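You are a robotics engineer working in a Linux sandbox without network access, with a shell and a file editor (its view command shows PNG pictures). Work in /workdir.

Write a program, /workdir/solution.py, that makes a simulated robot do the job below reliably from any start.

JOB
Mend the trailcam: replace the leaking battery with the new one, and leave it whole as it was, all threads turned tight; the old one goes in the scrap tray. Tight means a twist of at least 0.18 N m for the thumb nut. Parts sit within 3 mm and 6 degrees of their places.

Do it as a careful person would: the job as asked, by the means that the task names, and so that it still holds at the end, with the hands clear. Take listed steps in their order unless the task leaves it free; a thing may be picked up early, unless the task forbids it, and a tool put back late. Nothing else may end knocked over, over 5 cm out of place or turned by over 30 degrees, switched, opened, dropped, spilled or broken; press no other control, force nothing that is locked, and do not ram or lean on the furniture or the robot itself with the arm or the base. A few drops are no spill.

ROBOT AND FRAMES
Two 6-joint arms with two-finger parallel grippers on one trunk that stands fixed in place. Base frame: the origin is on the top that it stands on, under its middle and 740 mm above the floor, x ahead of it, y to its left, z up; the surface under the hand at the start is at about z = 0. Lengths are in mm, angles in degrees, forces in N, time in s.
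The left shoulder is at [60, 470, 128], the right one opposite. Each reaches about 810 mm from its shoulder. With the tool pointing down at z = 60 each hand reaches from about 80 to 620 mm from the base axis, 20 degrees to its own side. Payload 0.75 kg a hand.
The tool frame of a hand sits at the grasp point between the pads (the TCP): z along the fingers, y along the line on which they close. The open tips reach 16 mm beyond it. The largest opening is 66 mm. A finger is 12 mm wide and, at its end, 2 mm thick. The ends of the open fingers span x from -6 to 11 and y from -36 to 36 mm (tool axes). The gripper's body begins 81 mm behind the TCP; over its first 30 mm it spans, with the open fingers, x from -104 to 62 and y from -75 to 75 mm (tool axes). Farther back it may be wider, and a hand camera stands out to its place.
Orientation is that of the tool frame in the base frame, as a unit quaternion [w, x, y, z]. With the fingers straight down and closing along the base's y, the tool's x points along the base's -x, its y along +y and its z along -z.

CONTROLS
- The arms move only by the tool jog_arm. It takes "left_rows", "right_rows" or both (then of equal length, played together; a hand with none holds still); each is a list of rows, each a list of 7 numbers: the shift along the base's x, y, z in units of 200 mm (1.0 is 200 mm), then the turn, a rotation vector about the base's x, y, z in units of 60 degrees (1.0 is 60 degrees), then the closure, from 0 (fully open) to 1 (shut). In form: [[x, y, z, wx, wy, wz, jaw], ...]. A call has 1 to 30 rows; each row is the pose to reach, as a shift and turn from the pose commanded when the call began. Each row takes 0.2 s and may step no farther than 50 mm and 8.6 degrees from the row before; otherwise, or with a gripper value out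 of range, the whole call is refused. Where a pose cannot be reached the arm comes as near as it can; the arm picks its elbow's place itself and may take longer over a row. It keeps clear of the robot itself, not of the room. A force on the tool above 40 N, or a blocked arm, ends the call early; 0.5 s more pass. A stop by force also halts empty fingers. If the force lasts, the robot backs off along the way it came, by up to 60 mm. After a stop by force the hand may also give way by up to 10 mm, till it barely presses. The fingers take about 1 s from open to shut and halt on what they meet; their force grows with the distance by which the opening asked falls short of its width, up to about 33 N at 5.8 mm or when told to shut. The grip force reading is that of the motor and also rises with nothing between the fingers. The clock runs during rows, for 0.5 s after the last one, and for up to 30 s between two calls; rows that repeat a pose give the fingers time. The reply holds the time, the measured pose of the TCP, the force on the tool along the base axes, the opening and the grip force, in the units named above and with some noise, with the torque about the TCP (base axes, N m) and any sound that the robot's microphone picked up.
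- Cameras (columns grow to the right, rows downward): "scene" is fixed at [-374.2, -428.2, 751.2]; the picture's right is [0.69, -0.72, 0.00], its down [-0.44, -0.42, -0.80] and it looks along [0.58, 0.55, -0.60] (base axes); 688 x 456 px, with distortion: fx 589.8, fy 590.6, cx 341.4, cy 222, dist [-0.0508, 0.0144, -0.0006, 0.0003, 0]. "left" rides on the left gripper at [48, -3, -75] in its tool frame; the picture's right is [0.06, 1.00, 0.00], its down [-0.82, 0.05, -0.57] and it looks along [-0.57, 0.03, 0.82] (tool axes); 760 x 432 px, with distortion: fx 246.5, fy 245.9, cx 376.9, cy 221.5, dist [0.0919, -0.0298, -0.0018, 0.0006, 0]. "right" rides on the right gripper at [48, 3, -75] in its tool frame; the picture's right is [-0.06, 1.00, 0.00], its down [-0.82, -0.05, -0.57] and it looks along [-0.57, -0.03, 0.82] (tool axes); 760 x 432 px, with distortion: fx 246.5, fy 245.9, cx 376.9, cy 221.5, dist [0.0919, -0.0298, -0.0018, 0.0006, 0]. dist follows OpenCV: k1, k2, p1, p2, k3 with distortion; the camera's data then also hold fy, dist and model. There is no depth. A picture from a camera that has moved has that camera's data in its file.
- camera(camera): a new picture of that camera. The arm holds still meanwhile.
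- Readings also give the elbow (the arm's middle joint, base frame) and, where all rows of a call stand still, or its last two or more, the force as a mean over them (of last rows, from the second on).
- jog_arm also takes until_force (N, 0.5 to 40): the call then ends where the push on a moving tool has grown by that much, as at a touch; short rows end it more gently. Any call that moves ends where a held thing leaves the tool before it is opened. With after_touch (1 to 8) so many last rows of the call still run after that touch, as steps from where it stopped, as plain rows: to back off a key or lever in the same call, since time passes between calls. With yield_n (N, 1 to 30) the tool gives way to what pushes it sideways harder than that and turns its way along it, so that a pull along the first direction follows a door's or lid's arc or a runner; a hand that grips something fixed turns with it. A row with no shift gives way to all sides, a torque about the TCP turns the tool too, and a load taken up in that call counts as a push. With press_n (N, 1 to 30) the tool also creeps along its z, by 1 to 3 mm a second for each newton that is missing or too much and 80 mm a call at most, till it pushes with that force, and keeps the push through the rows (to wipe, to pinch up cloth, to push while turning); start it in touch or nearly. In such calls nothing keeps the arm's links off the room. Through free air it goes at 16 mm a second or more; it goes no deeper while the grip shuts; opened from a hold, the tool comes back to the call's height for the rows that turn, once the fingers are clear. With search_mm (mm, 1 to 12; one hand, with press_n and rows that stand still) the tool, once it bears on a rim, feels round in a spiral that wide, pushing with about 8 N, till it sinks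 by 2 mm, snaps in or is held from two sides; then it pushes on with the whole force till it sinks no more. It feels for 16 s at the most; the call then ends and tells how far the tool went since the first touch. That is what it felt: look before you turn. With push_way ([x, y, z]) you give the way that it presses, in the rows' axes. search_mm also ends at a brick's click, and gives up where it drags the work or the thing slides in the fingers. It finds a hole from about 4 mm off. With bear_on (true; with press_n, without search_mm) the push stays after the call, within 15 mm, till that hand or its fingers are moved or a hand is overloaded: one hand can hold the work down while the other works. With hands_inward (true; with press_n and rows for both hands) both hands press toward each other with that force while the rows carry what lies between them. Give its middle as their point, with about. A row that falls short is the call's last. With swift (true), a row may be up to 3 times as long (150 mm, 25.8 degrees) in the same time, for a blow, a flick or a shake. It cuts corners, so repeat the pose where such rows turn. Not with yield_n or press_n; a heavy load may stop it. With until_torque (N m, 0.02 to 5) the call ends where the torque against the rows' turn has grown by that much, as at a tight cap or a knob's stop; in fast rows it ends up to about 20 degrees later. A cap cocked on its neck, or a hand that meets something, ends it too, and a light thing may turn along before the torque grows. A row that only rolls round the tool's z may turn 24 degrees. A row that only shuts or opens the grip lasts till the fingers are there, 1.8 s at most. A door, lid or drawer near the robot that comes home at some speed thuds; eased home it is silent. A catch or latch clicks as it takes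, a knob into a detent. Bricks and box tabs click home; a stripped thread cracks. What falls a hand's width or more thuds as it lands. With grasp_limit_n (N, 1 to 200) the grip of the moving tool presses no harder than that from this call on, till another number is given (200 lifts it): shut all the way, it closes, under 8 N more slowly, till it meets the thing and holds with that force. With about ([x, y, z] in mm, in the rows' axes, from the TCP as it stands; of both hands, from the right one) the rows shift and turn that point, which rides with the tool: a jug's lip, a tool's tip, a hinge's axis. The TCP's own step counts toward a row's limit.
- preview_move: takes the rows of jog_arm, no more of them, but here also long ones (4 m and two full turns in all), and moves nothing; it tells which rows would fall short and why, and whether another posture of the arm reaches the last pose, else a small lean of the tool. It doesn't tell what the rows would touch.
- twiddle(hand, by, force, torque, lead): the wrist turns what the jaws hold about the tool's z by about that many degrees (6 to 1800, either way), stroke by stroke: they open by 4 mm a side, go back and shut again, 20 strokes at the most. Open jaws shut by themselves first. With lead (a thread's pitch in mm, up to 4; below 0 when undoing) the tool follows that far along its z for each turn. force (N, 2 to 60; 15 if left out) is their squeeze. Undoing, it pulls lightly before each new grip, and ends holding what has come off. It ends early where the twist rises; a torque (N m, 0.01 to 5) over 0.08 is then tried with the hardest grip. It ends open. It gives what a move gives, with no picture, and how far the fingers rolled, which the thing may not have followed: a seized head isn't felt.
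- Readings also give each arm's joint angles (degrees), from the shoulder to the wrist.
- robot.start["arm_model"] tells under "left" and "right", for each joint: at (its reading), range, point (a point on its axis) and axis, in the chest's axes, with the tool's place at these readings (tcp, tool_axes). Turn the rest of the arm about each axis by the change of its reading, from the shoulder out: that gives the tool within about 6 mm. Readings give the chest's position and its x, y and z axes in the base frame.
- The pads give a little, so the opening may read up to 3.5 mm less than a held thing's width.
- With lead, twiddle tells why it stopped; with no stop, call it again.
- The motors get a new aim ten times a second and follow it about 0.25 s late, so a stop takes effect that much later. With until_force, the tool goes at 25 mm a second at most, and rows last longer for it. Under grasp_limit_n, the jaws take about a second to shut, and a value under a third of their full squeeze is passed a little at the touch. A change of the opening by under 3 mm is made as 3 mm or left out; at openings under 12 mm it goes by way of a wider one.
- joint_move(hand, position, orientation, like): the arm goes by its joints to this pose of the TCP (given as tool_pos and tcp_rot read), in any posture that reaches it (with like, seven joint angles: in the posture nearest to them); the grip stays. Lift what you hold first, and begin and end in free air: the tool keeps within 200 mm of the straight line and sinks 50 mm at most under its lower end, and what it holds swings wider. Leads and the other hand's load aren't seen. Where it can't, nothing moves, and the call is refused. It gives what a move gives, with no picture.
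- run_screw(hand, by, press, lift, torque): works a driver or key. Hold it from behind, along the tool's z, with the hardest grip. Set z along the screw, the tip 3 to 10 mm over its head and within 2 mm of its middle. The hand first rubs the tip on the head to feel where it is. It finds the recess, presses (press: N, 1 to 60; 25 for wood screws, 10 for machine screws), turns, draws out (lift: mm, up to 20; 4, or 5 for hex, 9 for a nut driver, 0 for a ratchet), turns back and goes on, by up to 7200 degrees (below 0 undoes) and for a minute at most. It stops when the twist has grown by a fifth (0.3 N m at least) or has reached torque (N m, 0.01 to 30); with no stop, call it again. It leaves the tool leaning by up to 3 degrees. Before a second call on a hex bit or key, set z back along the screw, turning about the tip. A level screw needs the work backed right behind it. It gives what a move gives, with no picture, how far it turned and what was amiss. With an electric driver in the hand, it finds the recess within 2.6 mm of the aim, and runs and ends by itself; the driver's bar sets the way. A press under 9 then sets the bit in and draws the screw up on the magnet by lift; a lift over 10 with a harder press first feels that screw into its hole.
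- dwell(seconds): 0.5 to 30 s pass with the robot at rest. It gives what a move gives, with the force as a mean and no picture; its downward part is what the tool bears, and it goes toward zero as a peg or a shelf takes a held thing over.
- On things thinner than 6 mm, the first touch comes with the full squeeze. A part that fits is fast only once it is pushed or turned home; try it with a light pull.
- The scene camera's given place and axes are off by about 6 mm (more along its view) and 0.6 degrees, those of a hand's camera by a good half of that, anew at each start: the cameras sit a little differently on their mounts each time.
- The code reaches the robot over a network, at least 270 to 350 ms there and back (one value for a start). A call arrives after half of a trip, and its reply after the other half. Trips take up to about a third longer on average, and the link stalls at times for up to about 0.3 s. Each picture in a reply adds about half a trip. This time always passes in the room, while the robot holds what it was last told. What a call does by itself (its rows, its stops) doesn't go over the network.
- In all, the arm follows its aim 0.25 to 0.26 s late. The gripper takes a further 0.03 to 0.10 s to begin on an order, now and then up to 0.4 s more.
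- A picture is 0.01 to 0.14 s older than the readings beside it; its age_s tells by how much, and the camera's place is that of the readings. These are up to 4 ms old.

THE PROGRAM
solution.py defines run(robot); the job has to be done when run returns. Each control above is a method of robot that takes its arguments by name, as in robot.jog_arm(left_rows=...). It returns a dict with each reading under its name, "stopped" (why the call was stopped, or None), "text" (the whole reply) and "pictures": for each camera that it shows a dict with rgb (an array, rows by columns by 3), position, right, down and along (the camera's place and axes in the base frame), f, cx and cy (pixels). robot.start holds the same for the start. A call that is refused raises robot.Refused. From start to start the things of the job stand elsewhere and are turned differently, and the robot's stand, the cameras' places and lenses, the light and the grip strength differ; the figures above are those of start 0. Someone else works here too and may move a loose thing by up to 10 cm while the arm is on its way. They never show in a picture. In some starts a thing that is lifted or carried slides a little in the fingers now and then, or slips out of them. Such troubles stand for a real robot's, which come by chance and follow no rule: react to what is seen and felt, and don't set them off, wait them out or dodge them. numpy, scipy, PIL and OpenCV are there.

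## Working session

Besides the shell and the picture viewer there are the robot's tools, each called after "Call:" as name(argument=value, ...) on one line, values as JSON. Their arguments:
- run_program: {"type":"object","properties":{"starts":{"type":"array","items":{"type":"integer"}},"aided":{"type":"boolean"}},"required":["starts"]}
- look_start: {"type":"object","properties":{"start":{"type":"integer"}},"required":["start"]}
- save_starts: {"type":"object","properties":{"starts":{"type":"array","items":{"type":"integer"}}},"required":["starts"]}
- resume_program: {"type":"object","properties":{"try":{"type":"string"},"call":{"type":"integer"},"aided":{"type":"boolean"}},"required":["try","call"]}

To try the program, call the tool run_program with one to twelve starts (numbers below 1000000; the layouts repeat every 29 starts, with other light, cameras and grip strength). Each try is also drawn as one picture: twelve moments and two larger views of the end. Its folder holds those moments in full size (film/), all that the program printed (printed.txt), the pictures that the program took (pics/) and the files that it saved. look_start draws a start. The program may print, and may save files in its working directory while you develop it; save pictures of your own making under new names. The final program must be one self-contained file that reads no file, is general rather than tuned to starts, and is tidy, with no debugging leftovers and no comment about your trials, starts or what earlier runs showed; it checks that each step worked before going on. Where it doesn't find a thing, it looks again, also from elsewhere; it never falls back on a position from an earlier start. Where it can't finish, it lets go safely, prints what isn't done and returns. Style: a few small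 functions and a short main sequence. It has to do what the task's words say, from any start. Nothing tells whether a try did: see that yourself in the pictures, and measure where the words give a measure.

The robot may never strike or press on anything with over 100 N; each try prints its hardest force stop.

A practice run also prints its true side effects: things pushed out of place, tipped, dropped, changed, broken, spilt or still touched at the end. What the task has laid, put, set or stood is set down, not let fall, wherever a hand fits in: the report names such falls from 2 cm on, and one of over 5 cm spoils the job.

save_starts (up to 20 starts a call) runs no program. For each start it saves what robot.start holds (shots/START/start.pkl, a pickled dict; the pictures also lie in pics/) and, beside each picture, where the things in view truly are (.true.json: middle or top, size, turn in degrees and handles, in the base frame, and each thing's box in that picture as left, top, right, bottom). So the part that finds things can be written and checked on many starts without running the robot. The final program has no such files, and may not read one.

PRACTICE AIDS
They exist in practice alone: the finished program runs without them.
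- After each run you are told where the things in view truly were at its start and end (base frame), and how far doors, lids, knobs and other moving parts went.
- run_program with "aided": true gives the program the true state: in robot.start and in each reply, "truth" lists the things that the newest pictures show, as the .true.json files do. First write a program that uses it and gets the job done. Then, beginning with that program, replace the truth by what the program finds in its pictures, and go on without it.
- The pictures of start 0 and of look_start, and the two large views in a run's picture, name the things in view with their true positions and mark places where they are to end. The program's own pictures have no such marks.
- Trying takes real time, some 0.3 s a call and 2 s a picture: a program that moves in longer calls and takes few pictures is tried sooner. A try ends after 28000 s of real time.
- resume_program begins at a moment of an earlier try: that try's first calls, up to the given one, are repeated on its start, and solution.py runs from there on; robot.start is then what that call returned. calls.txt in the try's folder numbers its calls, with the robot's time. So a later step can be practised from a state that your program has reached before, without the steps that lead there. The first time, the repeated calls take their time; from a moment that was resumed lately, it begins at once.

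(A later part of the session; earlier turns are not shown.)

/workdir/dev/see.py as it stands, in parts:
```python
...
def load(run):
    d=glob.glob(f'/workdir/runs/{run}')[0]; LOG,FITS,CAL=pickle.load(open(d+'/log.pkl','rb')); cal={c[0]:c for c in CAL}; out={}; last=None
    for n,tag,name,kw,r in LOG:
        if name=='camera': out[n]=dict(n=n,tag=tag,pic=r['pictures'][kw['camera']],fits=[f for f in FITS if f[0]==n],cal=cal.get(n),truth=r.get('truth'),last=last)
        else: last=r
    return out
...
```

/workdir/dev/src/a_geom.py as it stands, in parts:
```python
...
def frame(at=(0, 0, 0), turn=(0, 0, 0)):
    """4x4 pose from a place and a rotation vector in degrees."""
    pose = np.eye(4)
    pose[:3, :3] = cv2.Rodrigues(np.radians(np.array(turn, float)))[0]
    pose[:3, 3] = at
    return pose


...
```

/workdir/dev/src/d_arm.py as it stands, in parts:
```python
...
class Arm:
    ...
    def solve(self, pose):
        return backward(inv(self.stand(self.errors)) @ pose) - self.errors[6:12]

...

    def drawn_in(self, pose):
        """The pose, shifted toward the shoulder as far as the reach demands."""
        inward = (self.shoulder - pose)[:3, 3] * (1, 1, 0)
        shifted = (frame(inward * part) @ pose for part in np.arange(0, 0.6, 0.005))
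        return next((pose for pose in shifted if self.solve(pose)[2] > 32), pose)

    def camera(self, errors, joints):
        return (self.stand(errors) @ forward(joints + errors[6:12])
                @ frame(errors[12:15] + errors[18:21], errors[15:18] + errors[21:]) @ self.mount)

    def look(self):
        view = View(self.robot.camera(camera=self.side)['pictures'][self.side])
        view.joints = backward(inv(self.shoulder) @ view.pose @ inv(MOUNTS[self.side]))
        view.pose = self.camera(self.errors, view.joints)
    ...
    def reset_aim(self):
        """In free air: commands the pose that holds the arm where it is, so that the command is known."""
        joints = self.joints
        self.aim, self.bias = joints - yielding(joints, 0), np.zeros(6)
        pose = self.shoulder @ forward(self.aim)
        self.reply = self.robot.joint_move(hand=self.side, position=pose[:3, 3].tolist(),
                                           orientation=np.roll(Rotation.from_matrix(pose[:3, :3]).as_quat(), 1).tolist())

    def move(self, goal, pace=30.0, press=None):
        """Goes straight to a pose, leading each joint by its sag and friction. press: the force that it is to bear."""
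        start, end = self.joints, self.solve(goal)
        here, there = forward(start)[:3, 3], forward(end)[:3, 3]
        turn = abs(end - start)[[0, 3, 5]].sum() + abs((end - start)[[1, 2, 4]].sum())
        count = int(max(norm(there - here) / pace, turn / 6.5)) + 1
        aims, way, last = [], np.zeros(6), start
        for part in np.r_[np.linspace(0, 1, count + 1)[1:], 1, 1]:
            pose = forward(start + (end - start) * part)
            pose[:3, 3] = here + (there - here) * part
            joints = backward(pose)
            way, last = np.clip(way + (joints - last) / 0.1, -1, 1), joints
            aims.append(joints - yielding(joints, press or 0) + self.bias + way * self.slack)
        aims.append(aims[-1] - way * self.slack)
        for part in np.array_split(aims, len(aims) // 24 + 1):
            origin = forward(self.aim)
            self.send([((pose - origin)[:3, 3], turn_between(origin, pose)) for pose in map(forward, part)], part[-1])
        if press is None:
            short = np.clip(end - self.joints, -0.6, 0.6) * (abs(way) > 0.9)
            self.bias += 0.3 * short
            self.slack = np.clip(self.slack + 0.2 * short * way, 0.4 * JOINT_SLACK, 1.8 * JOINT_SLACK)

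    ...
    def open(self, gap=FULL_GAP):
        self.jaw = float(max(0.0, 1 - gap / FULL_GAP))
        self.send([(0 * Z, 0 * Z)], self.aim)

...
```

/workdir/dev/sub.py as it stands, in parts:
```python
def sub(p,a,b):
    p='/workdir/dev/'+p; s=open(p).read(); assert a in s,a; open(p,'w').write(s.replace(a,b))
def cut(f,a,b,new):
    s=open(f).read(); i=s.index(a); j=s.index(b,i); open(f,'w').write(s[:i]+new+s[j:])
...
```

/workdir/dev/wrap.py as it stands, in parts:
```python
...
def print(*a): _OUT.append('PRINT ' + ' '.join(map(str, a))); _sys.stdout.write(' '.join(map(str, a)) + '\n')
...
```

```bash
cd /workdir/dev; cat src/b_vision.py src/c_things.py
```

```text
# ---------------------------------------------------------------- outlines in pictures

class Solid:
    """A convex piece of a thing, with sample points along its edges."""

    def __init__(self, corners):
        self.corners = np.array(corners, float)
        hull = ConvexHull(self.corners)
        self.planes = np.unique(hull.equations.round(6), axis=0)
        samples = []
        for i, others in enumerate(hull.neighbors):
            for j in others[others > i]:
                one, two = hull.equations[[i, j], :3]
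                if one @ two < 0.9999:
                    a, b = self.corners[np.intersect1d(hull.simplices[i], hull.simplices[j])]
                    count = int(np.ceil(norm(b - a) / 1.5))
                    samples += [(a + (b - a) * (k + 0.5) / count, (b - a) / norm(b - a), one, two)
                                for k in range(count)]
        self.samples = np.array(samples)

    def at(self, pose):
        return Solid(apply(pose, self.corners))

    def rim(self, eye):
        """Point, tangent and outward direction of the edges that bound the solid as seen from eye."""
        facing = np.einsum('nij,nj->ni', self.samples[:, 2:], eye - self.samples[:, 0]) > 0
        point, tangent, one, two = self.samples[facing[:, 0] != facing[:, 1]].transpose(1, 0, 2)
        outward = np.cross(tangent, eye - point)
        outward *= (np.sign((outward * (one + two)).sum(1)) / (norm(outward) + 1e-9))[:, None]
        return np.stack([point, tangent, outward], 1)

    def meets(self, points, eye):
        """Whether the line of sight through each point meets the solid."""
        height = self.planes[:, :3] @ eye + self.planes[:, 3]
        slope = (points - eye) @ self.planes[:, :3].T + 1e-9
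        cross = -height / slope
        return np.where(slope < 0, cross, 0).max(1) < np.where(slope > 0, cross, np.inf).min(1)


def block(length, width, low, high):
    return Solid([(x * length / 2, y * width / 2, z) for x in (-1, 1) for y in (-1, 1) for z in (low, high)])


def drum(radius, low, high, centres=((0, 0),)):
    """An upright cylinder, or with several centres a block with rounded corners."""
    return Solid([(x + radius * np.cos(a), y + radius * np.sin(a), z)
                  for x, y in centres for a in np.radians(range(0, 360, 10)) for z in (low, high)])


def sample(image, pixels):
    """Image values at pixels (any leading shape); zero outside."""
    flat = np.asarray(pixels, np.float32).reshape(-1, 2)
    padded = np.resize(flat, (len(flat) // 1000 + 1, 1000, 2))
    values = cv2.remap(image, padded, None, cv2.INTER_LINEAR).reshape(-1, *image.shape[2:])
    return values[:len(flat)].reshape(pixels.shape[:-1] + image.shape[2:])


def closed(mask, size):
    """The mask with its gaps of up to this size filled."""
    return cv2.morphologyEx(np.uint8(mask), cv2.MORPH_CLOSE, np.ones((size, size)))


def joined(mask, seeds):
    """The pieces of the mask that hold a seed."""
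    labels = cv2.connectedComponents(mask, connectivity=4)[1]
    return mask & np.isin(labels, labels[seeds])


def colour_masks(rgb):
    """Masks of the colours that matter, judged against the yellow table in the same picture."""
    logs = np.log(cv2.GaussianBlur(rgb, (0, 0), 0.8) + 6)
    warm, yellow, light = logs[..., 0] - logs[..., 1], logs[..., 1] - logs[..., 2], logs.mean(2)
    table = (yellow > min(0.3, yellow.max() - 0.1)) & (abs(warm - 0.2) < 0.25) & (light > np.median(light))
    warm, yellow, light = (tone - np.median(tone[table]) for tone in (warm, yellow, light))
    table = closed((abs(warm - 0.02) < 0.13) & (abs(yellow - 0.02) < 0.22) & (light > -1.0), 3)
    green = closed((warm < -0.09) & (yellow > -0.38) & (light < -0.25), 3)
    grey = closed((yellow < -0.22) & (warm < 0.1), 3)
    gold, blue = (yellow > 0.25) & (warm < 0.25), (warm < -0.38) & (yellow < -0.7)
    return {'table': joined(table, closed(1 - table, 35) == 0),  # without the small drawings on the leaflet
            'green': closed(1 - closed(1 - green, 3), 15),  # with the spots of the camouflage
            'label': joined(closed(grey | gold, 7), blue),  # the side of a battery
            'red': closed(warm > 0.33, 3),
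            'grey': grey}


class View:
    """A picture with its lens. pose is the camera's place; clear masks out the fingers."""

    CHANNELS = np.array([[0.4, 1.0, 0.0], [0.45, -1.0, 1.0], [0.15, 0.0, -1.0]], np.float32)  # light, red, yellow

    def __init__(self, picture):
        self.rgb = cv2.GaussianBlur(np.asarray(picture['rgb'], np.float32), (0, 0), 0.7)
        self.focal = np.array([picture['f'], picture.get('fy', picture['f'])])
        self.centre = np.array([picture['cx'], picture['cy']])
        self.dist = np.array(picture.get('dist', np.zeros(5)), float)
        self.pose = frame(picture['position'])
        self.pose[:3, :3] = Rotation.from_matrix([picture[key] for key in ('right', 'down', 'along')]).as_matrix().T
        self.clear = np.zeros(self.rgb.shape[:2], np.uint8)
        self.clear[3:-3, 3:-3] = 1
        self.colours = colour_masks(self.rgb)

    def pixels(self, points):
        """Pixels of points given in the camera's frame."""
        k1, k2, p1, p2, k3 = self.dist
        x, y = points[:, :2].T / np.maximum(points[:, 2], 1.0)
        r2 = np.minimum(x * x + y * y, 3.2)
        gain = 1 + r2 * (k1 + r2 * (k2 + r2 * k3))
        bent = np.c_[x * gain + 2 * p1 * x * y + p2 * (r2 + 2 * x * x),
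                     y * gain + 2 * p2 * x * y + p1 * (r2 + 2 * y * y)]
        return np.clip(bent * self.focal + self.centre, -2e4, 2e4)

    def shows(self, colour, points):
        """Which of these points are in sight and have the colour."""
        return sample(self.colours[colour] & self.clear, self.pixels(apply(inv(self.pose), points))) > 0

    def outline(self, solids, to_camera):
        """Samples of a thing's silhouette, where this picture should show it."""
        eye = inv(to_camera)[:3, 3]
        edges = np.concatenate([solid.rim(eye) for solid in solids])
        edges = edges[sample(self.clear, self.pixels(apply(to_camera, edges[:, 0]))) > 0]
        for solid in solids:
            edges = edges[~solid.meets(edges[:, 0] + 0.5 * edges[:, 2], eye)]
        return edges

    def trace(self, edges, to_camera):
        """Edge samples in the picture: pixel, unit tangent, outward unit normal, and pixels per mm of edge."""
        at = self.pixels(apply(to_camera, edges[:, 0]))
        along, outward = (self.pixels(apply(to_camera, edges[:, 0] + edges[:, k])) - at for k in (1, 2))
        size = norm(along) + 1e-9
        along /= size[:, None]
        across = along[:, ::-1] * (1, -1)
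        return at, along, across * np.sign((across * outward).sum(1, keepdims=True)), size

    def match(self, edges, to_camera, span):
        """For each edge sample: the best edge pixel within span across it, its normal, strength and size."""
        at, along, across, size = self.trace(edges, to_camera)
        steps = np.arange(-span - 1.5, span + 1.6, 0.5)
        line = at[:, None] + steps[:, None] * across[:, None]
        tone = sum(sample(self.rgb, line + k * along[:, None]) for k in (-1.5, 0, 1.5)) @ self.CHANNELS / 3
        change = tone[:, 4:] - tone[:, :-4]
        slope, free = norm(change), sample(self.clear, line) > 0
        before, here, after = slope[:, :-2], slope[:, 1:-1], slope[:, 2:]
        peak = (here >= before) & (here > after) & free[:, :-6] & free[:, 6:]
        onto_table = np.where(change[:, 1:-1, 2] > 0, 1, 0.25)
        contrast = peak * here * onto_table / (tone[..., 0].mean(1, keepdims=True) + 20)
        best = np.arange(len(at)), (contrast * np.exp(-(steps[3:-3] / span) ** 2)).argmax(1)
        refine = (after - before)[best] / np.maximum(2 * here - before - after, 1e-3)[best] / 4
        offset = steps[3:-3][best[1]] + np.clip(refine, -0.25, 0.25)
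        strength = np.clip((contrast[best] - 0.04) / 0.12, 0, 1)
        return at + offset[:, None] * across, across, strength, np.minimum(size, 1.5)

    def fit(self, outline, to_camera, mean, doubt, start=None, spans=(10, 7, 5, 3, 2, 2)):
        """Finds the parameters x, of this prior mean and covariance, that lay an outline on the picture's edges.

        to_camera(x) is the thing's pose in the camera and outline(pose) its edge samples.
        Returns the share of the outline that lies on an edge, x, and the covariance of x.
        """
        x, prior = mean if start is None else start, np.linalg.inv(doubt)
        for span in spans:
            edges = outline(to_camera(x))
            if len(edges) < 15:
                return 0.0, mean, doubt
            found, across, strength, size = self.match(edges, to_camera(x), span)
            miss, *nudged = [((self.pixels(apply(to_camera(x + nudge), edges[:, 0])) - found) * across).sum(1)
                             for nudge in np.vstack([0 * x, np.eye(len(x)) * 0.01])]
            slopes, step = (np.transpose(nudged) - miss[:, None]) / 0.01, 0 * x
            for cut in np.linspace(1.5, 0.6, 6) * span:
                weight = 0.3 * strength * size * np.clip(1 - ((miss + slopes @ step) / cut) ** 2, 0, 1) ** 2
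                known = slopes.T * weight @ slopes + prior
                step = -np.linalg.solve(known, slopes.T @ (weight * miss) + prior @ (x - mean))
            x = x + step
        share = np.average((abs(miss + slopes @ step) < 1.0) & (strength > 0.2), weights=size)
        return share, x, np.linalg.inv(known)

    def likeness(self, thing, pose):
        """How well the thing's colour fills its silhouette at this pose and stays out of a ring round it."""
        to_camera = inv(self.pose) @ pose
        shapes = [self.pixels(apply(to_camera, solid.corners)) for solid in thing.patch]
        ring = int(np.clip(7 * self.focal[0] / norm(to_camera[:3, 3]), 3, 15))
        low = np.clip(np.vstack(shapes).min(0) - ring - 1, 0, None).astype(int)
        high = np.clip(np.vstack(shapes).max(0) + ring + 2, 0, None).astype(int)
        window = np.s_[low[1]:high[1], low[0]:high[0]]
        clear, colour = self.clear[window], self.colours[thing.colour][window]
        if not clear.any():
            return 0.0
        inside = np.zeros_like(clear)
        hulls = [cv2.convexHull(np.int32((shape - low) * 8)) for shape in shapes]
        for hull in hulls:
            cv2.fillConvexPoly(inside, hull, 1, shift=3)
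        around = (cv2.dilate(inside, np.ones((2 * ring + 1,) * 2)) - inside) & clear
        area = max(inside.sum(), max(map(cv2.contourArea, hulls)) / 64)
        inside &= clear
        return (inside & colour).sum() / max(inside.sum(), 0.75 * area) - (around & colour).sum() / (around.sum() + 1)


# ---------------------------------------------------------------- the things

GRID = np.stack(np.meshgrid(np.arange(-150, 700, 6.0), np.arange(-750, 750, 6.0), 0), -1)[:, :, 0]
SQUARES = GRID.reshape(-1, 3)  # the table, square by square
STUD_X, STUD_TOP, TRAY_FLOOR, PAD_MIDDLE = 56, 177, 4, 3
BODY = [block(150, 90, 0, 3), block(133, 51.3, 3, 94), block(136, 52, 94, 125)]
NUT = [drum(13.15, 6, 16.7), drum(8, 0, 6)]
COVER = [block(136, 52, 0, 40)]
BAR = [block(60, 14, 4.5, 12.5), block(126, 18, 0, 4.5)]
CELL = [drum(13, 0, 48), drum(4, 48, 50)]
TRAY = [drum(8, 0, 25, [(x, y) for x in (-47, 47) for y in (-34.5, 34.5)])]


class Thing:
    """Its frame is at the middle of its foot, x along its length. pose: where it stands on the table, if known."""

    def __init__(self, name, solids, colour):
        self.name, self.pose = name, None
        self.shape(solids, colour)

    def shape(self, solids, colour):
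        self.solids, self.colour = solids, colour
        self.length, self.width, self.height = np.ptp(np.vstack([solid.corners for solid in solids]), axis=0)
        self.round = self.length < 1.1 * self.width
        top = solids[0].corners[:, 2].max()
        self.patch = [drum(self.width / 2, top - 2, top)] if self.round else solids  # what shows its colour


class Part(Thing):
    """A thing that belongs at place (x, z) on the trailcam. It is held across its first solid, at grip_height.

    Heights over its place: from entry on it is clear of the trailcam; under home it is past all that could hold
    it up; rise is where it now sits, None while it is off.
    """

    def __init__(self, name, solids, colour, place, grip_height, entry, home, rise=0):
        super().__init__(name, solids, colour)
        self.place, self.entry, self.home, self.rise = upright(place[0], 0, place[1]), entry, home, rise
        self.grip_height, self.grip_width = grip_height, np.ptp(solids[0].corners[:, 1])
        self.grip, self.lying = frame(Z * grip_height) @ DOWN, False


class Battery(Part):
    """It stands plus end up. If it lies, x is toward its minus end, and it is gripped aslant, so as to be stood up."""

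    FALLEN = frame((25, 0, 13), -Y * 90)
    ASLANT = upright(-11, 0, 12.5) @ DOWN @ frame(turn=Y * 35) @ frame(-Z * 12)

    def __init__(self, name, x, grip_height=53.5, rise=0):
        super().__init__(name, CELL, 'grey', (x, 97), grip_height, entry=50, home=20, rise=rise)
        self.grip = self.straight = frame(-X * PAD_MIDDLE) @ self.grip

    def regard_as(self, lying):
        self.shape(*([solid.at(self.FALLEN) for solid in CELL], 'label') if lying else (CELL, 'grey'))
        self.grip, self.lying = self.ASLANT if lying else self.straight, lying
        self.grip_height = self.grip[2, 3]


def climb(view, thing, pose):
    """Moves a guess of a thing's pose uphill in likeness."""
    best = view.likeness(thing, pose)
    ways = np.array([(1, 0, 0, 0), (0, 1, 0, 0)] + [(0, 0, 0, 1)] * (not thing.round))
    for stride in (16, 8, 8, 4, 2, 12, 6, 3, 1.5, 1):
        for way in np.vstack([ways, -ways]):
            score = view.likeness(thing, pose @ upright(*stride * way))
            if score > best:
                best, pose = score, pose @ upright(*stride * way)
    return best, pose


def sightings(view, thing, where=True):
    """Poses on these squares at which the picture seems to show the thing, with their likeness, the best first."""
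    floor, found = 0 if thing.pose is None else thing.pose[2, 3], []
    patches = view.shows(thing.colour, SQUARES + Z * (floor + thing.patch[0].corners[:, 2].mean())) & where
    count, labels = cv2.connectedComponents(np.uint8(patches).reshape(GRID.shape[:2]), connectivity=4)
    for patch in (GRID[labels == label] for label in range(1, count)):
        if 36 * len(patch) > 0.25 * thing.length * thing.width:
            guesses = [upright(*patch.mean(0)[:2], floor, yaw) for yaw in range(0, 1 if thing.round else 180, 15)]
            guesses.sort(key=lambda pose: -view.likeness(thing, pose))
            found.append(max((climb(view, thing, pose) for pose in guesses[:3]), key=itemgetter(0)))
    return sorted(found, key=itemgetter(0), reverse=True)


def measure(view, thing, pose, spread, drops=(0,)):
    """The thing's pose by its outline, sought near this pose and so far below; unchanged if no outline fits."""
    def posed(x):
        return pose @ frame(x[:3] + Z * (thing.height - 6), x[3:]) @ frame(-Z * (thing.height - 6))
    fits = [view.fit(lambda to_camera: view.outline(thing.solids, to_camera), lambda x: inv(view.pose) @ posed(x),
                     np.zeros(6), np.diag(np.square(spread)), np.array([0, 0, -drop, 0, 0, 0.0])) for drop in drops]
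    share, x, _ = max(fits, key=lambda fit: fit[0] - 0.01 * norm(fit[1]))
    return posed(x) if share > 0.65 else pose
```

```bash
cd /workdir/dev; cat build.sh sub.py wrap.py t_fallen.py plan.py; ls ../runs | tail -20
```

```text
#!/bin/sh
# build.sh [final]
cd /workdir/dev
if [ "$1" = final ]; then cat src/*.py > ../solution.py; else cat src/*.py $1 wrap.py > ../solution.py; fi
cd .. && python3 -c "import solution" && wc -l solution.py
def sub(p,a,b):
    p='/workdir/dev/'+p; s=open(p).read(); assert a in s,a; open(p,'w').write(s.replace(a,b))
def cut(f,a,b,new):
    s=open(f).read(); i=s.index(a); j=s.index(b,i); open(f,'w').write(s[:i]+new+s[j:])
G='src/a_geom.py'; V='src/b_vision.py'; A='src/d_arm.py'; B='src/e_bench.py'; J='src/f_job.py'; C='src/c_things.py'


# ================================================================ DEV LOGGING (not in the final file)
import pickle as _pk, traceback as _tb, time as _time, sys as _sys
_LOG, _OUT, _N = [], [], [0]
np.set_printoptions(precision=2, suppress=True, linewidth=200)
def dbg(*a): _OUT.append('      # ' + ' '.join(map(str, a)))
def P(T): return None if T is None else f'{T[:3,3].round(1)} yaw {heading(T[:3,0]):.1f} z {T[:3,2].round(3)}'
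class _Robot:
    def __init__(s, r):
        s.r = r; s.start = r.start; s.Refused = r.Refused; s.tr = {}; s.old = []
        if '_REPLAY' in globals():
            s.old = _pk.load(open(f'/workdir/runs/{_REPLAY[0]}/log.pkl', 'rb'))[0][:_REPLAY[1] + 1]; s.start = s.old.pop(0)[4]
        _LOG.append((0, 'start', 'start', {}, {k: v for k, v in s.start.items() if k != 'pictures'}))
    def _do(s, name, tag, kw):
        if not s.old: return getattr(s.r, name)(**kw)
        n, t, nm, k, r = s.old.pop(0)
        if nm != name or t.split('/')[-1] != tag.split('/')[-1]: raise RuntimeError(f'replay diverged at {n}: {t} {nm} vs {tag} {name}')
        for p in (r.get('pictures') or {}).values(): p['rgb'] = cv2.imdecode(p['rgb'], 1)
        return r
    def __getattr__(s, name):
        def call(**kw):
            f = _sys._getframe(1); st = []
            while f and f.f_code.co_name not in ('run',):
                if not f.f_code.co_name.startswith(('_', '<', 'send', 'attempt')): st.append(f.f_code.co_name)
                f = f.f_back
            tag = '/'.join(st[::-1][-5:])
            try: r = s._do(name, tag, kw)
            except s.Refused as e:
                _OUT.append(f'REFUSED {tag} {name} {e} {str(kw)[:600]}'); raise
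            _N[0] += 1
            side = kw.get('hand') or kw.get('camera') or ('left' if 'left_rows' in kw else 'right')
            _LOG.append((_N[0], tag, name, kw, {k: v for k, v in r.items() if k != 'pictures' or name == 'camera'}))
            if name == 'camera': _OUT.append(f'{_N[0]} {tag} PICTURE {side}')
            else:
                g = lambda k: r[f'{side}_{k}']
                extra = {k: v for k, v in r.items() if not k.startswith(('left', 'right', 'chest')) and k not in ('text', 'pictures', 'truth', 'time') and v}
                _OUT.append(f"{_N[0]} {tag} t={r['time']} {side[0]} p={g('tool_pos')} j7={g('joint angles')[6]} F={g('contact_force')} Tz={g('ft_torque')[2]} gap={g('finger_gap')}/{g('grip_force')} {extra or ''}")
            now = {(t['name'], str(t.get('centre', t.get('top'))), t.get('yaw'), t.get('tilt')) for t in r.get('truth') or []}
            for k in sorted(now - set(s.tr), key=str): _OUT.append(f'      T {k}')
            s.tr.update(dict.fromkeys(now))
            return r
        return call
def _spy(owner, name, say):
    old = getattr(owner, name) if not isinstance(owner, dict) else owner[name]
    def _new(*a, **k):
        r = old(*a, **k); t = say(r, *a, **k)
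        if t is not None: dbg(name, t)
        return r
    owner.__setitem__(name, _new) if isinstance(owner, dict) else setattr(owner, name, _new)
_FITS, _CAL = [], []
def _fit(r, view, outline, to_camera, *a, **k):
    T = to_camera(r[1]); e = outline(T); _FITS.append((getattr(view, 'n', _N[0]), r[0], view.pixels(apply(T, e[:, 0])).astype(np.float32), T))
    if hasattr(view, 'n'): return f'share {r[0]:.2f} n {len(e)}' + (f' x {r[1]}' if len(r[1]) < 10 else '')
def _look(v, arm): v.n = _N[0]; _CAL.append((v.n, arm.side, arm.errors.copy(), arm.doubt.copy(), arm.mount.copy(), v.pose.copy(), np.packbits(v.clear), None if arm.hold is None else arm.hold.copy()))
_spy(View, 'fit', _fit); _spy(Arm, 'look', _look)
_spy(Arm, 'register', lambda r, arm, *a: f'{r} {arm.errors[:18]}')
_spy(Arm, 'move', lambda r, arm, goal, pace=0, press=None: f'to {goal[:3,3].round(1)} err {(arm.pose - goal)[:3,3].round(1)} dq {arm.joints - arm.solve(goal)} press {press and round(press,1)}')
_spy(Arm, 'settle', lambda r, arm, *a, **k: f'bias {arm.bias} slack {arm.slack}')
_spy(Arm, 'lower', lambda r, *a, **k: f'left {r:.1f}')
_spy(globals(), 'sightings', lambda r, v, t, *a, **k: f'{t.name} ' + '; '.join(f'{s:.2f} {p[:2,3].round(0)} {heading(p[:3,0]):.0f}' for s, p in r[:3]))
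_spy(globals(), 'spot', lambda r, b, t, v: f'{t.name} {r} {P(t.pose)}')
_spy(globals(), 'hover', lambda r, b, a, t: f'{a.side} {t.name} {P(r[0])} grip {P(r[1])}')
_spy(globals(), 'feel', lambda r, b, a, t, *k: f'{t.name} rise {t.rise}')
_spy(globals(), 'tighten', lambda r, a, f: f'twist {r:.2f} friction {f:.2f}')
_spy(globals(), 'check_hold', lambda r, a: f'{a.load.name} {(a.load.grip @ a.hold)[:3, 3]} {turn_between(np.eye(4), a.load.grip @ a.hold)}')
_spy(globals(), 'survey', lambda r, b, a: f'{a.side} {P(b.trailcam.pose)} {a.errors[:18]}')
_spy(View, 'likeness', lambda r, v, t, p: f'{t.name} {r:.2f}' if _sys._getframe(2).f_code.co_name == 'pick_up' else None)
def print(*a): _OUT.append('PRINT ' + ' '.join(map(str, a))); _sys.stdout.write(' '.join(map(str, a)) + '\n')
_run = run
def run(robot):
    t = _time.process_time()
    try: _run(_Robot(robot))
    except Exception: print(_tb.format_exc()[-900:])
    finally:
        _OUT.append(f'cpu {_time.process_time() - t:.1f}')
        open('out.txt', 'w').write('\n'.join(_OUT) + '\n')
        for e in _LOG:
            for p in (e[4].get('pictures') or {}).values(): p['rgb'] = cv2.imencode('.png', np.asarray(p['rgb'], np.uint8))[1]
        _pk.dump((_LOG, _FITS, _CAL), open('log.pkl', 'wb'))


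def run(robot):
    bench = Bench(robot); prepare(bench, None); cell = bench.new_cell; left = [3]
    def trial(bench, cell):
        arm = take(bench, cell); print('holding', P(arm.pose))
        if left[0]:
            left[0] -= 1
            pose = bench.free_spot(arm, arm)
            g = arm.facing(apply(pose, Z * 75), (-70, 20, 100)[left[0]])
            arm.travel(g); arm.move(g @ frame(turn=Y * (25, -25, 25)[left[0]])); arm.open(40); arm.shut()
            raise Mishap('test drop')
        set_down(bench, arm, bench.free_spot(arm, arm))
    attempt(bench, trial, cell)
from see import *
import time
class R: start={}
def mk(d):
    k=pickle.load(open(d+'/bench.pkl','rb')); b=Bench(R); b.bare=k['bare'].copy()
    b.trailcam.pose,b.tray.pose,b.new_cell.pose=k['cam'],k['tray'],k['cell']
    for a in b.arms: a.errors=k['err'][a.side]
    b.arms.sort(key=lambda arm: norm((arm.shoulder-k['cam'])[:2,3]))
    if b.arms[0].side=='right': b.bare=k['bare2'].copy()
    return b,k
def lean(g): return round(np.degrees(np.arccos(min(1,-g[2,2]))))
def get(b,p,pose):
    ob=b.obstacles(p)
    for a in sorted(b.arms,key=lambda a: not a.reaches(a.facing(apply(pose,Z*(p.grip_height+65)),0))):
        q,g=best_grip(a,p,pose,inv(p.grip),ob,any_way=True)
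        if q is not None: return a,q,g
    return None,None,None
def draw(b,extra,name):
    im=cv2.cvtColor(np.uint8(b.free_squares(None)).reshape(GRID.shape[:2])*170,8)
    for t,c in((b.trailcam,(0,120,0)),(b.tray,(255,0,0)),(b.cover,(0,255,0)),(b.bar,(255,140,0)),(b.new_cell,(0,80,255)),*[(n,(255,0,255)) for n in b.nuts]):
        im[(distance(t,t.pose,SQUARES)<0).reshape(GRID.shape[:2])]=c
    for p,c in extra: im[(norm((SQUARES-p)[:,:2])<6).reshape(GRID.shape[:2])]=c
    im=cv2.resize(np.ascontiguousarray(im[60:,:120].transpose(1,0,2)[::-1,::-1]),None,fx=1.7,fy=1.7,interpolation=0)
    cv2.putText(im,name,(280,20),0,.6,(255,255,0),2); return im
if __name__=='__main__':
  ims=[]; rng=np.random.default_rng(0); tot={}
  for d in sorted(glob.glob('/workdir/runs/01[567]_start*')):
    b,k=mk(d); arm=b.arms[0]; o=[d[-2:]]; t0=time.time(); ex=[]
    for p in (*b.nuts,b.cover,b.bar):
        p.rise=None; arm.load,arm.hold=p,inv(p.grip)
        try: q=b.free_spot(arm,arm)
        except Failed: q=upright(600,-700); o.append('NOPLACE')
        b.note_place(p,q); arm.load=None; o.append(f'{q[:2,3].astype(int)}')
    t1=time.time()-t0; c=b.cells[1]; c.rise=None; arm.load,arm.hold=c,inv(c.grip)
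    q,g=best_grip(arm,c,b.tray.pose,arm.hold,b.obstacles(b.tray))
    o.append('tray '+('%.0f'%hand_room(g,46,b.obstacles(b.tray)) if q is not None else f'relay {b.free_spot(*b.arms)[:2,3]}')); arm.load=None
    bad=[]
    for p in (b.tray,b.new_cell,b.bar,b.cover,*b.nuts):
        n=f=0; ob=b.obstacles(p); free=b.free_squares(p); p0=p.pose
        for i in range(int(sys.argv[1])+1):
            an=rng.uniform(0,7); q=frame(np.array([np.cos(an),np.sin(an),0])*rng.uniform(60,100)*(i>0))@p0
            if i and(distance(p,q,ob).min()<15 or not free[norm(SQUARES-q[:3,3]).argmin()] or distance(p,q,apply(b.trailcam.pose,BODY[0].samples[:,0])).min()<5): continue
            n+=1; p.pose=q
            if p is b.tray:
                ok=False
                for a in b.arms: a.load,a.hold=c,inv(c.grip); ok|=best_grip(a,c,q,a.hold,ob)[0] is not None; a.load=None
            else:
                a,qq,g=get(b,p,q); ok=a is not None; s=''
                if ok and (a is not arm or lean(g)):
                    a.load,a.hold=p,inv(g)@qq; keep=b.bare.copy()
                    if a is not arm: b.bare|=k['bare2']
                    try: s=b.free_spot(a,arm)[:3,3]; ex+=[(s,(0,255,255))]*(i==0)
                    except Failed: ok=False; s='NOSPOT'; bad.append('nospot')
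                    a.load=None; b.bare=keep
                if i==0 and p is b.new_cell: o.append(f'cell {a and a.side} lean {a and lean(g)} room {a and hand_room(g,46,ob):.0f} {s}')
            if not ok: f+=1; ex.append((q[:3,3],(255,255,0)))
        p.pose=p0; tot[p.name]=tot.get(p.name,0)+np.array([f,n])
        if f: bad.append(f'{p.name} {f}/{n}')
    print(*o,bad,'%.1fs'%t1,flush=True); ims.append(draw(b,ex,d[-2:]))
  print(tot); sheet(ims,5)
017_start52
017_start53
017_start54
017_start55
017_start56
017_start57
018_start13
018_start19
018_start21
018_start26
018_start27
018_start6
018_start8
018_start9
019_start13
019_start27
019_start8
020_start11
020_start20
020_start24
```

```bash
cd /workdir/dev; grep -n "REFUSED" ../runs/020_start11/out.txt | cut -c1-400 | head; n=$(grep -n "REFUSED" ../runs/020_start11/out.txt | head -1 | cut -d: -f1); sed -n "$((n-50)),$((n+3))p" ../runs/020_start11/out.txt | cut -c1-260
```

```text
527:REFUSED take/hand_over/set_down/travel/move jog_arm row 1 steps farther than a row can; nothing moved {'left_rows': [[-0.008196837344859773, 0.013226449403995701, -0.1208060965928464, -0.22466527169087533, 0.025608627367377738, -0.04892299867160948, 1.0], [-0.004349177092580021, 0.008301845621551394, -0.19852560353329574, -0.1756022125062376, 0.023901059142876924, -0.03741462365739811, 1.0], [
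529:REFUSED recover/move jog_arm row 1 steps farther than a row can; nothing moved {'left_rows': [[-0.008902003460219418, 0.021928108541352315, 0.016179303777637058, -0.28720595281661526, 0.014993052492361054, -0.06504984042777219, 1.0], [-0.008210677221008211, 0.01761849095724827, 0.025684761117296305, -0.28373790267855037, 0.019492011551369003, -0.0658200517962852, 1.0], [-0.008603593120613198, 
531:REFUSED recover/move jog_arm row 1 steps farther than a row can; nothing moved {'left_rows': [[-0.008902003460219418, 0.021928108541352315, 0.016179303777637058, -0.28720595281661526, 0.014993052492361054, -0.06504984042777219, 1.0], [-0.008210677221008211, 0.01761849095724827, 0.025684761117296305, -0.28373790267855037, 0.019492011551369003, -0.0658200517962852, 1.0], [-0.008603593120613198, 
166 take/hand_over/set_down/let_go/move t=356.7 l p=[404.7, 314.0, 59.2] j7=-27.7 F=[-4.0, 2.6, -2.7] Tz=-0.04 gap=39.6/0.1 
      # move to [406.4 307.5  59.7] err [ 0.2 -0.1  1.5] dq [ 0.02 -0.26  0.05 -0.03 -0.05  0.04] press None
167 trial/take/hand_over/pick_up/open t=358.1 l p=[404.3, 314.2, 59.7] j7=-27.7 F=[-6.5, 4.5, -3.0] Tz=-0.11 gap=65.5/0.1 
168 hand_over/pick_up/hover/travel/move t=360.6 l p=[405.0, 312.9, 214.7] j7=-32.6 F=[-5.0, 2.4, -2.4] Tz=-0.05 gap=65.5/0.1 
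      # move to [406.2 307.6 213.7] err [ 0.9 -1.   3.1] dq [-0.04 -0.05 -0.61 -0.03  0.22  0.22] press None
169 hand_over/pick_up/hover/travel/move t=365.6 l p=[376.8, 357.2, 208.4] j7=43.6 F=[11.3, -3.1, 2.8] Tz=-0.09 gap=65.5/0.1 
170 hand_over/pick_up/hover/travel/move t=370.4 l p=[353.7, 392.9, 203.2] j7=103.1 F=[6.5, 1.3, 4.1] Tz=-0.24 gap=65.5/0.0 
      # move to [359.6 388.9 213.7] err [ 0.2  0.3 -2. ] dq [-0.27  0.23 -0.01  0.57 -0.16 -0.26] press None
171 hand_over/pick_up/hover/travel/move t=373.0 l p=[351.3, 388.2, 92.5] j7=84.8 F=[3.0, -0.2, -2.8] Tz=0.0 gap=65.5/0.0 
      # move to [359.6 388.9 103.5] err [-0.6  0.2 -4. ] dq [-0.02  0.67  0.12  0.01 -0.18  0.13] press None
172 take/hand_over/pick_up/hover/look PICTURE left
      # sightings new battery 0.85 [400. 321.] 122
      # spot new battery True [399.7 320.9  -0.8] yaw -58.0 z [0. 0. 1.]
      # fit share 0.62 n 136 x [-3.02  1.38 -0.   -0.    0.01 -2.7 ]
      # hover left new battery [399.7 320.9  -0.8] yaw -58.0 z [0. 0. 1.] grip [390.2 336.   21.5] yaw -58.0 z [ 0.3  -0.49 -0.82]
173 trial/take/hand_over/pick_up/move t=376.1 l p=[372.7, 348.1, 38.9] j7=78.3 F=[1.1, -0.2, -2.6] Tz=0.04 gap=65.5/0.1 
      # move to [381.3 350.3  45.6] err [-0.8  0.8 -0.8] dq [ 0.06  0.01  0.08  0.35 -0.02 -0.22] press None
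174 trial/take/hand_over/pick_up/look PICTURE left
      # likeness new battery 0.81
175 take/hand_over/pick_up/grasp/open t=377.7 l p=[372.7, 348.1, 39.0] j7=78.2 F=[2.0, -1.0, -2.6] Tz=0.07 gap=45.4/0.0 
176 hand_over/pick_up/grasp/settle/move t=379.3 l p=[372.9, 347.9, 40.3] j7=78.2 F=[1.5, 0.0, -1.1] Tz=-0.07 gap=45.4/0.1 
      # move to [381.3 350.3  45.6] err [-0.6  0.6  0.6] dq [ 0.12 -0.2   0.08  0.2   0.13  0.09] press None
      # settle bias [-0.04 -0.11  0.04 -0.19 -0.01  0.07] slack [0.2  0.62 0.34 0.18 0.15 0.13]
177 take/hand_over/pick_up/grasp/move t=381.7 l p=[380.0, 333.2, 15.5] j7=71.6 F=[-1.3, 1.3, -1.4] Tz=-0.01 gap=45.4/0.0 
      # move to [389.9 336.5  21.5] err [-2.2  0.6 -0.8] dq [ 0.17 -0.03  0.18  0.41  0.37 -0.4 ] press None
178 hand_over/pick_up/grasp/settle/move t=383.3 l p=[381.3, 332.1, 15.8] j7=71.0 F=[-0.5, -0.3, -2.0] Tz=0.06 gap=45.4/0.1 
      # move to [390.2 336.   21.5] err [-1.2 -0.  -0.5] dq [-0.07 -0.1   0.28 -0.27 -0.17  0.56] press None
179 hand_over/pick_up/grasp/settle/move t=384.9 l p=[383.6, 332.1, 16.7] j7=70.2 F=[4.1, 0.2, -4.0] Tz=-0.05 gap=45.4/0.1 
      # move to [390.2 336.   21.5] err [1.1 0.2 0.4] dq [ 0.02 -0.04  0.09 -0.81 -0.27  0.76] press None
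180 hand_over/pick_up/grasp/settle/move t=386.5 l p=[382.2, 332.0, 16.3] j7=71.2 F=[-0.1, -0.3, -1.8] Tz=0.16 gap=45.4/0.2 
      # move to [390.1 336.1  21.6] err [-0.2 -0.1 -0. ] dq [-0.06 -0.02 -0.03  0.33 -0.   -0.67] press None
      # settle bias [-0.07 -0.1  -0.1  -0.15  0.02  0.19] slack [0.22 0.62 0.43 0.04 0.13 0.1 ]
181 hand_over/pick_up/grasp/close_on/shut t=387.9 l p=[382.2, 331.9, 16.3] j7=71.2 F=[2.4, 0.1, 0.2] Tz=-0.15 gap=24.5/33.1 
      T ('new battery', '[392.0, 325.0, 13.0]', -149.0, 90)
182 take/hand_over/pick_up/lift/move t=391.3 l p=[382.4, 333.6, 56.1] j7=86.0 F=[1.2, -1.5, -2.2] Tz=0.17 gap=24.5/33.1 
      T ('new battery', '[392.0, 325.0, 54.0]', -149.0, 90)
      # move to [389.9 335.9  61.6] err [ 0.2 -0.3  1. ] dq [-0.07 -0.12 -0.11  0.29  0.09 -0.06] press 0
183 take/hand_over/pick_up/check_hold/look PICTURE left
      # fit share 0.86 n 105 x [-2.52 -0.44  0.86 -0.04  0.01 -0.2 ]
      # fit share 0.86 n 105 x [-2.53 -0.44  0.86 -0.04  0.01 -0.19]
      # fit share 0.86 n 105 x [-2.53 -0.44  0.86 -0.04  0.01 -0.19]
      # check_hold new battery [-2.53 -0.22  0.79] [-0.2   0.17 -0.49]
184 take/hand_over/set_down/travel/move t=395.9 l p=[383.2, 339.9, 225.5] j7=118.1 F=[0.7, 2.0, -0.7] Tz=-0.13 gap=24.5/33.1 
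      T ('new battery', '[391.0, 328.0, 226.0]', -150.0, 90)
      # move to [390.  335.6 235. ] err [-2.  -0.1 -0.7] dq [-0.06 -0.17  0.2   0.07  0.27  0.33] press None
185 take/hand_over/set_down/travel/move t=400.0 l p=[390.9, 315.5, 232.7] j7=129.1 F=[-10.5, 5.3, -6.5] Tz=-0.05 gap=24.5/33.1 
      T ('new battery', '[388.0, 308.0, 217.0]', 166.0, 40)
186 take/hand_over/set_down/travel/move t=402.4 l p=[393.8, 306.9, 234.8] j7=131.6 F=[-9.1, 7.2, -5.1] Tz=-0.16 gap=24.5/33.0 
      T ('new battery', '[390.0, 307.0, 216.0]', 162.0, 18)
      # move to [398.9 298.  235. ] err [-3.1  4.7 -0.3] dq [  3.46  -8.23   5.74 -13.23  -9.95   2.22] press None
REFUSED take/hand_over/set_down/travel/move jog_arm row 1 steps farther than a row can; nothing moved {'left_rows': [[-0.008196837344859773, 0.013226449403995701, -0.1208060965928464, -0.22466527169087533, 0.025608627367377738, -0.04892299867160948, 1.0], [-0.
PRINT trial new battery: row 1 steps farther than a row can; nothing moved
REFUSED recover/move jog_arm row 1 steps farther than a row can; nothing moved {'left_rows': [[-0.008902003460219418, 0.021928108541352315, 0.016179303777637058, -0.28720595281661526, 0.014993052492361054, -0.06504984042777219, 1.0], [-0.008210677221008211, 0.
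PRINT trial new battery: row 1 steps farther than a row can; nothing moved
```

```bash
cd /workdir/dev; cat see.py | head -30; python3 - <<'E'
import pickle
L,_,_=pickle.load(open('/workdir/runs/020_start11/log.pkl','rb'))
print(L[0][4]['arm_model']['left'])
for e in L:
    if e[0] in (184,185,186):
        print(e[0],e[4]['left_joint angles'],e[4]['text'][:700].replace('\n',' | '))
        print(len(e[3]['left_rows']))
E
```

```text
"""see.py RUN [n n n | tag=regex] [crop=l,t,r,b] [s=scale] [c=cols] [masks] [raw]"""
import sys,re,glob,pickle
exec(''.join(open(f).read() for f in sorted(glob.glob('/workdir/dev/src/*.py'))))
from PIL import Image
np.set_printoptions(precision=2,suppress=True,linewidth=200)
def load(run):
    d=glob.glob(f'/workdir/runs/{run}')[0]; LOG,FITS,CAL=pickle.load(open(d+'/log.pkl','rb')); cal={c[0]:c for c in CAL}; out={}; last=None
    for n,tag,name,kw,r in LOG:
        if name=='camera': out[n]=dict(n=n,tag=tag,pic=r['pictures'][kw['camera']],fits=[f for f in FITS if f[0]==n],cal=cal.get(n),truth=r.get('truth'),last=last)
        else: last=r
    return out
def view(e):
    p=dict(e['pic']); p['rgb']=cv2.imdecode(p['rgb'],1); v=View(p); v.raw=p['rgb']; v.n=e['n']
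    if e['cal']:
        v.joints=backward(inv(frame((60,470 if e['cal'][1]=='left' else -470,128)))@v.pose@inv(MOUNTS[e['cal'][1]]))
        v.pose=e['cal'][5]; v.clear=np.unpackbits(e['cal'][6])[:v.clear.size].reshape(v.clear.shape)
    return v
def maskim(v):
    im=np.full(v.raw.shape,200,np.uint8)
    for k,c in(('table',(230,200,60)),('green',(0,160,0)),('red',(255,0,0)),('grey',(0,0,0))): im[v.colours[k]>0]=c
    im[v.clear==0]//=2; return im
def tile(v,pts=(),s=1,crop=(0,0,760,432),text='',img=None):
    l,t,r,b=crop; img=((v.raw/255)**.75*255).astype(np.uint8) if img is None else img
    im=cv2.resize(img[t:b,l:r],None,fx=s,fy=s,interpolation=cv2.INTER_CUBIC)
    for u in pts:
        u=np.round((u-(l,t)+.5)*s-1).astype(int)
        if 0<=u[0]<im.shape[1] and 0<=u[1]<im.shape[0]: im[u[1]:u[1]+2,u[0]:u[0]+2]=(0,255,255)
    cv2.putText(im,text,(3,14),0,.45,(0,0,0),3); cv2.putText(im,text,(3,14),0,.45,(255,255,255),1); return im
def sheet(ims,cols,name='a'):
    ims=list(ims)
{'at': [14.83, -8.81, 0.01, 79.51, -0.05, 110.06, 14.81], 'range': [[-175.0, 175.0], [-104.0, 70.0], [0.0, 0.0], [2.0, 178.0], [-175.0, 175.0], [-105.0, 126.0], [-175.0, 175.0]], 'point': [[60.0, 470.0, -48.0], [60.0, 470.0, 0.0], [60.0, 470.0, 0.0], [72.5, 466.7, 305.6], [255.0, 418.4, 371.7], [346.2, 394.2, 404.8], [344.9, 394.7, 300.0]], 'axis': [[0.0, 0.0, -1.0], [0.2559, 0.9667, 0.0], [0.0, 0.0, 0.0], [0.2559, 0.9667, 0.0], [-0.9124, 0.2415, -0.3305], [0.2556, 0.9668, 0.0009], [0.0126, -0.0043, 0.9999]], 'slides': [False, False, False, False, False, False, False], 'tcp': [343.8, 395.1, 205.0], 'tool_axes': [[-0.9999, -0.0009, 0.0118], [-0.0008, 1.0, 0.0043], [-0.0118, 0.0043, -0.9999]]}
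184 [7.5, -16.3, 0.0, 113.9, 29.0, 63.6, 118.1] time: 395.9 | left_tool_pos: [383.2, 339.9, 225.5] | left_tcp_rot: [0.141, 0.827, -0.484, 0.248] | left_contact_force: [0.7, 2.0, -0.7] | left_ft_torque: [-0.07, 0.26, -0.13] | left_finger_gap: 24.5 | left_grip_force: 33.1 | left_joint angles: [7.5, -16.3, 0.0, 113.9, 29.0, 63.6, 118.1] | left_elbow: [33.3, 473.8, 433.1] | right_tool_pos: [271.8, -420.6, 324.6] | right_tcp_rot: [-0.001, -0.117, 0.993, -0.001] | right_contact_force: [0.6, -0.2, -0.2] | right_ft_torque: [0.02, -0.01, -0.01] | right_finger_gap: 65.9 | right_grip_force: 0.1 | right_joint angles: [13.2, -23.6, 0.0, 94.6, -0.1, 109.2, -0.2] | right_elbow: [-4.1, -485.1, 427.0] | left joints allow a turn about the tool's z of: [290.0, -50.0] | chest position: [0.2, -
13
185 [29.1, 13.4, 0.0, 73.8, -7.9, 111.1, 129.1] time: 400.0 | left_tool_pos: [390.9, 315.5, 232.7] | left_tcp_rot: [-0.037, 0.764, -0.621, -0.169] | left_contact_force: [-10.5, 5.3, -6.5] | left_ft_torque: [-0.31, -0.23, -0.05] | left_finger_gap: 24.5 | left_grip_force: 33.1 | left_joint angles: [29.1, 13.4, 0.0, 73.8, -7.9, 111.1, 129.1] | left_elbow: [172.2, 408.1, 406.0] | right_tool_pos: [271.8, -420.6, 324.6] | right_tcp_rot: [-0.001, -0.117, 0.993, -0.001] | right_contact_force: [0.0, -0.7, -0.6] | right_ft_torque: [0.02, 0.0, 0.03] | right_finger_gap: 65.9 | right_grip_force: 0.0 | right_joint angles: [13.2, -23.6, 0.0, 94.6, -0.1, 109.2, -0.2] | right_elbow: [-4.1, -485.1, 427.0] | left joints allow a turn about the tool's z of: [300.0, -40.0] | chest position: [0.2
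16
186 [36.4, 24.1, 0.0, 64.2, -24.4, 125.4, 131.6] time: 402.4 | left_tool_pos: [393.8, 306.9, 234.8] | left_tcp_rot: [-0.17, 0.736, -0.581, -0.304] | left_contact_force: [-9.1, 7.2, -5.1] | left_ft_torque: [-0.29, -0.18, -0.16] | left_finger_gap: 24.5 | left_grip_force: 33.0 | left_joint angles: [36.4, 24.1, 0.0, 64.2, -24.4, 125.4, 131.6] | left_elbow: [202.1, 365.1, 377.0] | left hand out of reach, approached as far as the arm can: row 8 (row 8: joint 5 at its end (1 is at the shoulder); short by 4.0 mm and 4.0 degrees) | right_tool_pos: [271.8, -420.6, 324.6] | right_tcp_rot: [-0.001, -0.117, 0.993, -0.001] | right_contact_force: [0.3, -0.5, 0.9] | right_ft_torque: [-0.05, 0.01, 0.01] | right_finger_gap: 65.9 | right_grip_force: 0.1 | right_joint angles: [13.2, -23.6, 
15
```

```bash
cd /workdir/dev; python3 - <<'E'
import pickle,glob,collections
keys=collections.Counter()
for d in sorted(glob.glob('/workdir/runs/0[12]*_start*')):
    if int(d.split('/')[-1][:3])<14: continue
    try: L,_,_=pickle.load(open(d+'/log.pkl','rb'))
    except Exception as e: continue
    for e in L:
        for k in e[4]:
            keys[k]+=1
            if 'reach' in k or 'hand' in k: print(d[-12:],e[0],e[1],k,str(e[4][k])[:150])
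print(keys)
E
```

```text
s/014_start0 555 fit/screw_on/roll stopped in row 5 (right hand) the torque grew by the amount asked; the commanded pose is now the measured one
s/014_start0 660 fit/screw_on/roll stopped in row 6 (right hand) the torque grew by the amount asked; the commanded pose is now the measured one
/014_start11 531 fit/screw_on/roll stopped in row 5 (left hand) the torque grew by the amount asked; the commanded pose is now the measured one
/014_start11 636 fit/screw_on/roll stopped in row 6 (left hand) the torque grew by the amount asked; the commanded pose is now the measured one
/014_start12 505 fit/screw_on/roll stopped in row 6 (left hand) the torque grew by the amount asked; the commanded pose is now the measured one
/014_start12 607 fit/screw_on/roll stopped in row 6 (left hand) the torque grew by the amount asked; the commanded pose is now the measured one
/014_start13 354 take/pick_up/grasp/close_on/shut stopped in row 1 (left hand) the force on the tool passed its limit at 40 N (the readings are from after the stop); the commanded pose is now the measured one
/014_start14 512 fit/screw_on/roll stopped in row 5 (left hand) the torque grew by the amount asked; the commanded pose is now the measured one
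/014_start14 625 fit/screw_on/roll stopped in row 7 (left hand) the torque grew by the amount asked; the commanded pose is now the measured one
/017_start56 31 use/withdraw/travel/move left hand out of reach, approached as far as the arm can row 4 (row 4: joint 5 at its end (1 is at the shoulder); short by 6.0 mm and 0.0 degrees)
/018_start13 323 fit/insert/travel/move stopped in row 6 (left hand) the held thing left the tool; the commanded pose is now the measured one
/018_start19 528 fit/screw_on/roll stopped in row 7 (left hand) the torque grew by the amount asked; the commanded pose is now the measured one
/018_start19 622 fit/screw_on/roll stopped in row 6 (left hand) the torque grew by the amount asked; the commanded pose is now the measured one
/018_start21 529 fit/screw_on/roll stopped in row 5 (left hand) the torque grew by the amount asked; the commanded pose is now the measured one
/018_start21 623 fit/screw_on/roll stopped in row 7 (left hand) the torque grew by the amount asked; the commanded pose is now the measured one
/018_start27 294 fit/insert/travel/move stopped in row 5 (left hand) the held thing left the tool; the commanded pose is now the measured one
s/018_start6 527 fit/screw_on/roll stopped in row 5 (left hand) the torque grew by the amount asked; the commanded pose is now the measured one
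s/018_start6 620 fit/screw_on/roll stopped in row 7 (left hand) the torque grew by the amount asked; the commanded pose is now the measured one
s/018_start8 345 fit/insert/travel/move stopped in row 6 (left hand) the held thing left the tool; the commanded pose is now the measured one
s/018_start9 597 fit/screw_on/roll stopped in row 7 (left hand) the torque grew by the amount asked; the commanded pose is now the measured one
s/018_start9 705 fit/screw_on/roll stopped in row 7 (left hand) the torque grew by the amount asked; the commanded pose is now the measured one
/019_start13 534 fit/screw_on/roll stopped in row 5 (left hand) the torque grew by the amount asked; the commanded pose is now the measured one
/019_start13 638 fit/screw_on/roll stopped in row 5 (left hand) the torque grew by the amount asked; the commanded pose is now the measured one
/019_start27 203 remove/take/lift/move stopped in row 10 (left hand) the held thing left the tool; the commanded pose is now the measured one
/019_start27 543 fit/screw_on/roll stopped in row 11 (left hand) the torque grew by the amount asked; the commanded pose is now the measured one
/019_start27 657 fit/screw_on/roll stopped in row 6 (left hand) the torque grew by the amount asked; the commanded pose is now the measured one
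s/019_start8 574 fit/screw_on/roll stopped in row 6 (left hand) the torque grew by the amount asked; the commanded pose is now the measured one
s/019_start8 671 fit/screw_on/roll stopped in row 6 (left hand) the torque grew by the amount asked; the commanded pose is now the measured one
/020_start11 186 take/hand_over/set_down/travel/move left hand out of reach, approached as far as the arm can row 8 (row 8: joint 5 at its end (1 is at the shoulder); short by 4.0 mm and 4.0 degrees)
Counter({'stopped': 13002, 'text': 13002, 'truth': 13002, 'time': 11245, 'left_tool_pos': 11245, 'left_tcp_rot': 11245, 'left_contact_force': 11245, 'left_ft_torque': 11245, 'left_finger_gap': 11245, 'left_grip_force': 11245, 'left_joint angles': 11245, 'left_elbow': 11245, 'right_tool_pos': 11245, 'right_tcp_rot': 11245, 'right_contact_force': 11245, 'right_ft_torque': 11245, 'right_finger_gap': 11245, 'right_grip_force': 11245, 'right_joint angles': 11245, 'right_elbow': 11245, 'chest position': 11245, 'chest axes': 11245, "left joints allow a turn about the tool's z of": 9679, 'left_mean force': 2443, 'right_mean force': 2443, 'taken': 1757, 'pictures': 1757, "right joints allow a turn about the tool's z of": 1361, 'stops so far': 179, 'arm_model': 51, 'stopped in row 6 (left hand)': 9, 'stopped in row 5 (left hand)': 7, 'stopped in row 7 (left hand)': 6, 'left hand out of reach, approached as far as the arm can': 2, 'stopped in row 5 (right hand)': 1, 'stopped in row 6 (right hand)': 1, 'stopped in row 1 (left hand)': 1, 'heard': 1, 'stopped in row 10 (left hand)': 1, 'stopped in row 11 (left hand)': 1})
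```

```bash
cd /workdir/dev; python3 - <<'E'
from sub import *
cut(A,"    def drawn_in(self, pose):","    def camera(",'''    def drawn_in(self, pose):
        """The pose, shifted toward the shoulder and eased at the wrist as far as the joints demand."""
        for _ in range(150):
            _, _, elbow, _, wrist, roll = self.solve(pose)
            if elbow < 32:
                pose = frame((self.shoulder - pose)[:3, 3] * (0.005, 0.005, 0)) @ pose
            elif wrist > 123:
                pose = pose @ frame(turn=-0.5 * frame(turn=-Z * roll)[:3, 1])
            else:
                break
        return pose

''')
sub(A,'''        if press is None:
            short''','''        if 'out of reach' in self.reply['text']:
            self.reset_aim()
        elif press is None:
            short''')
E
./build.sh t_fallen.py
```

```text
1338 solution.py
```

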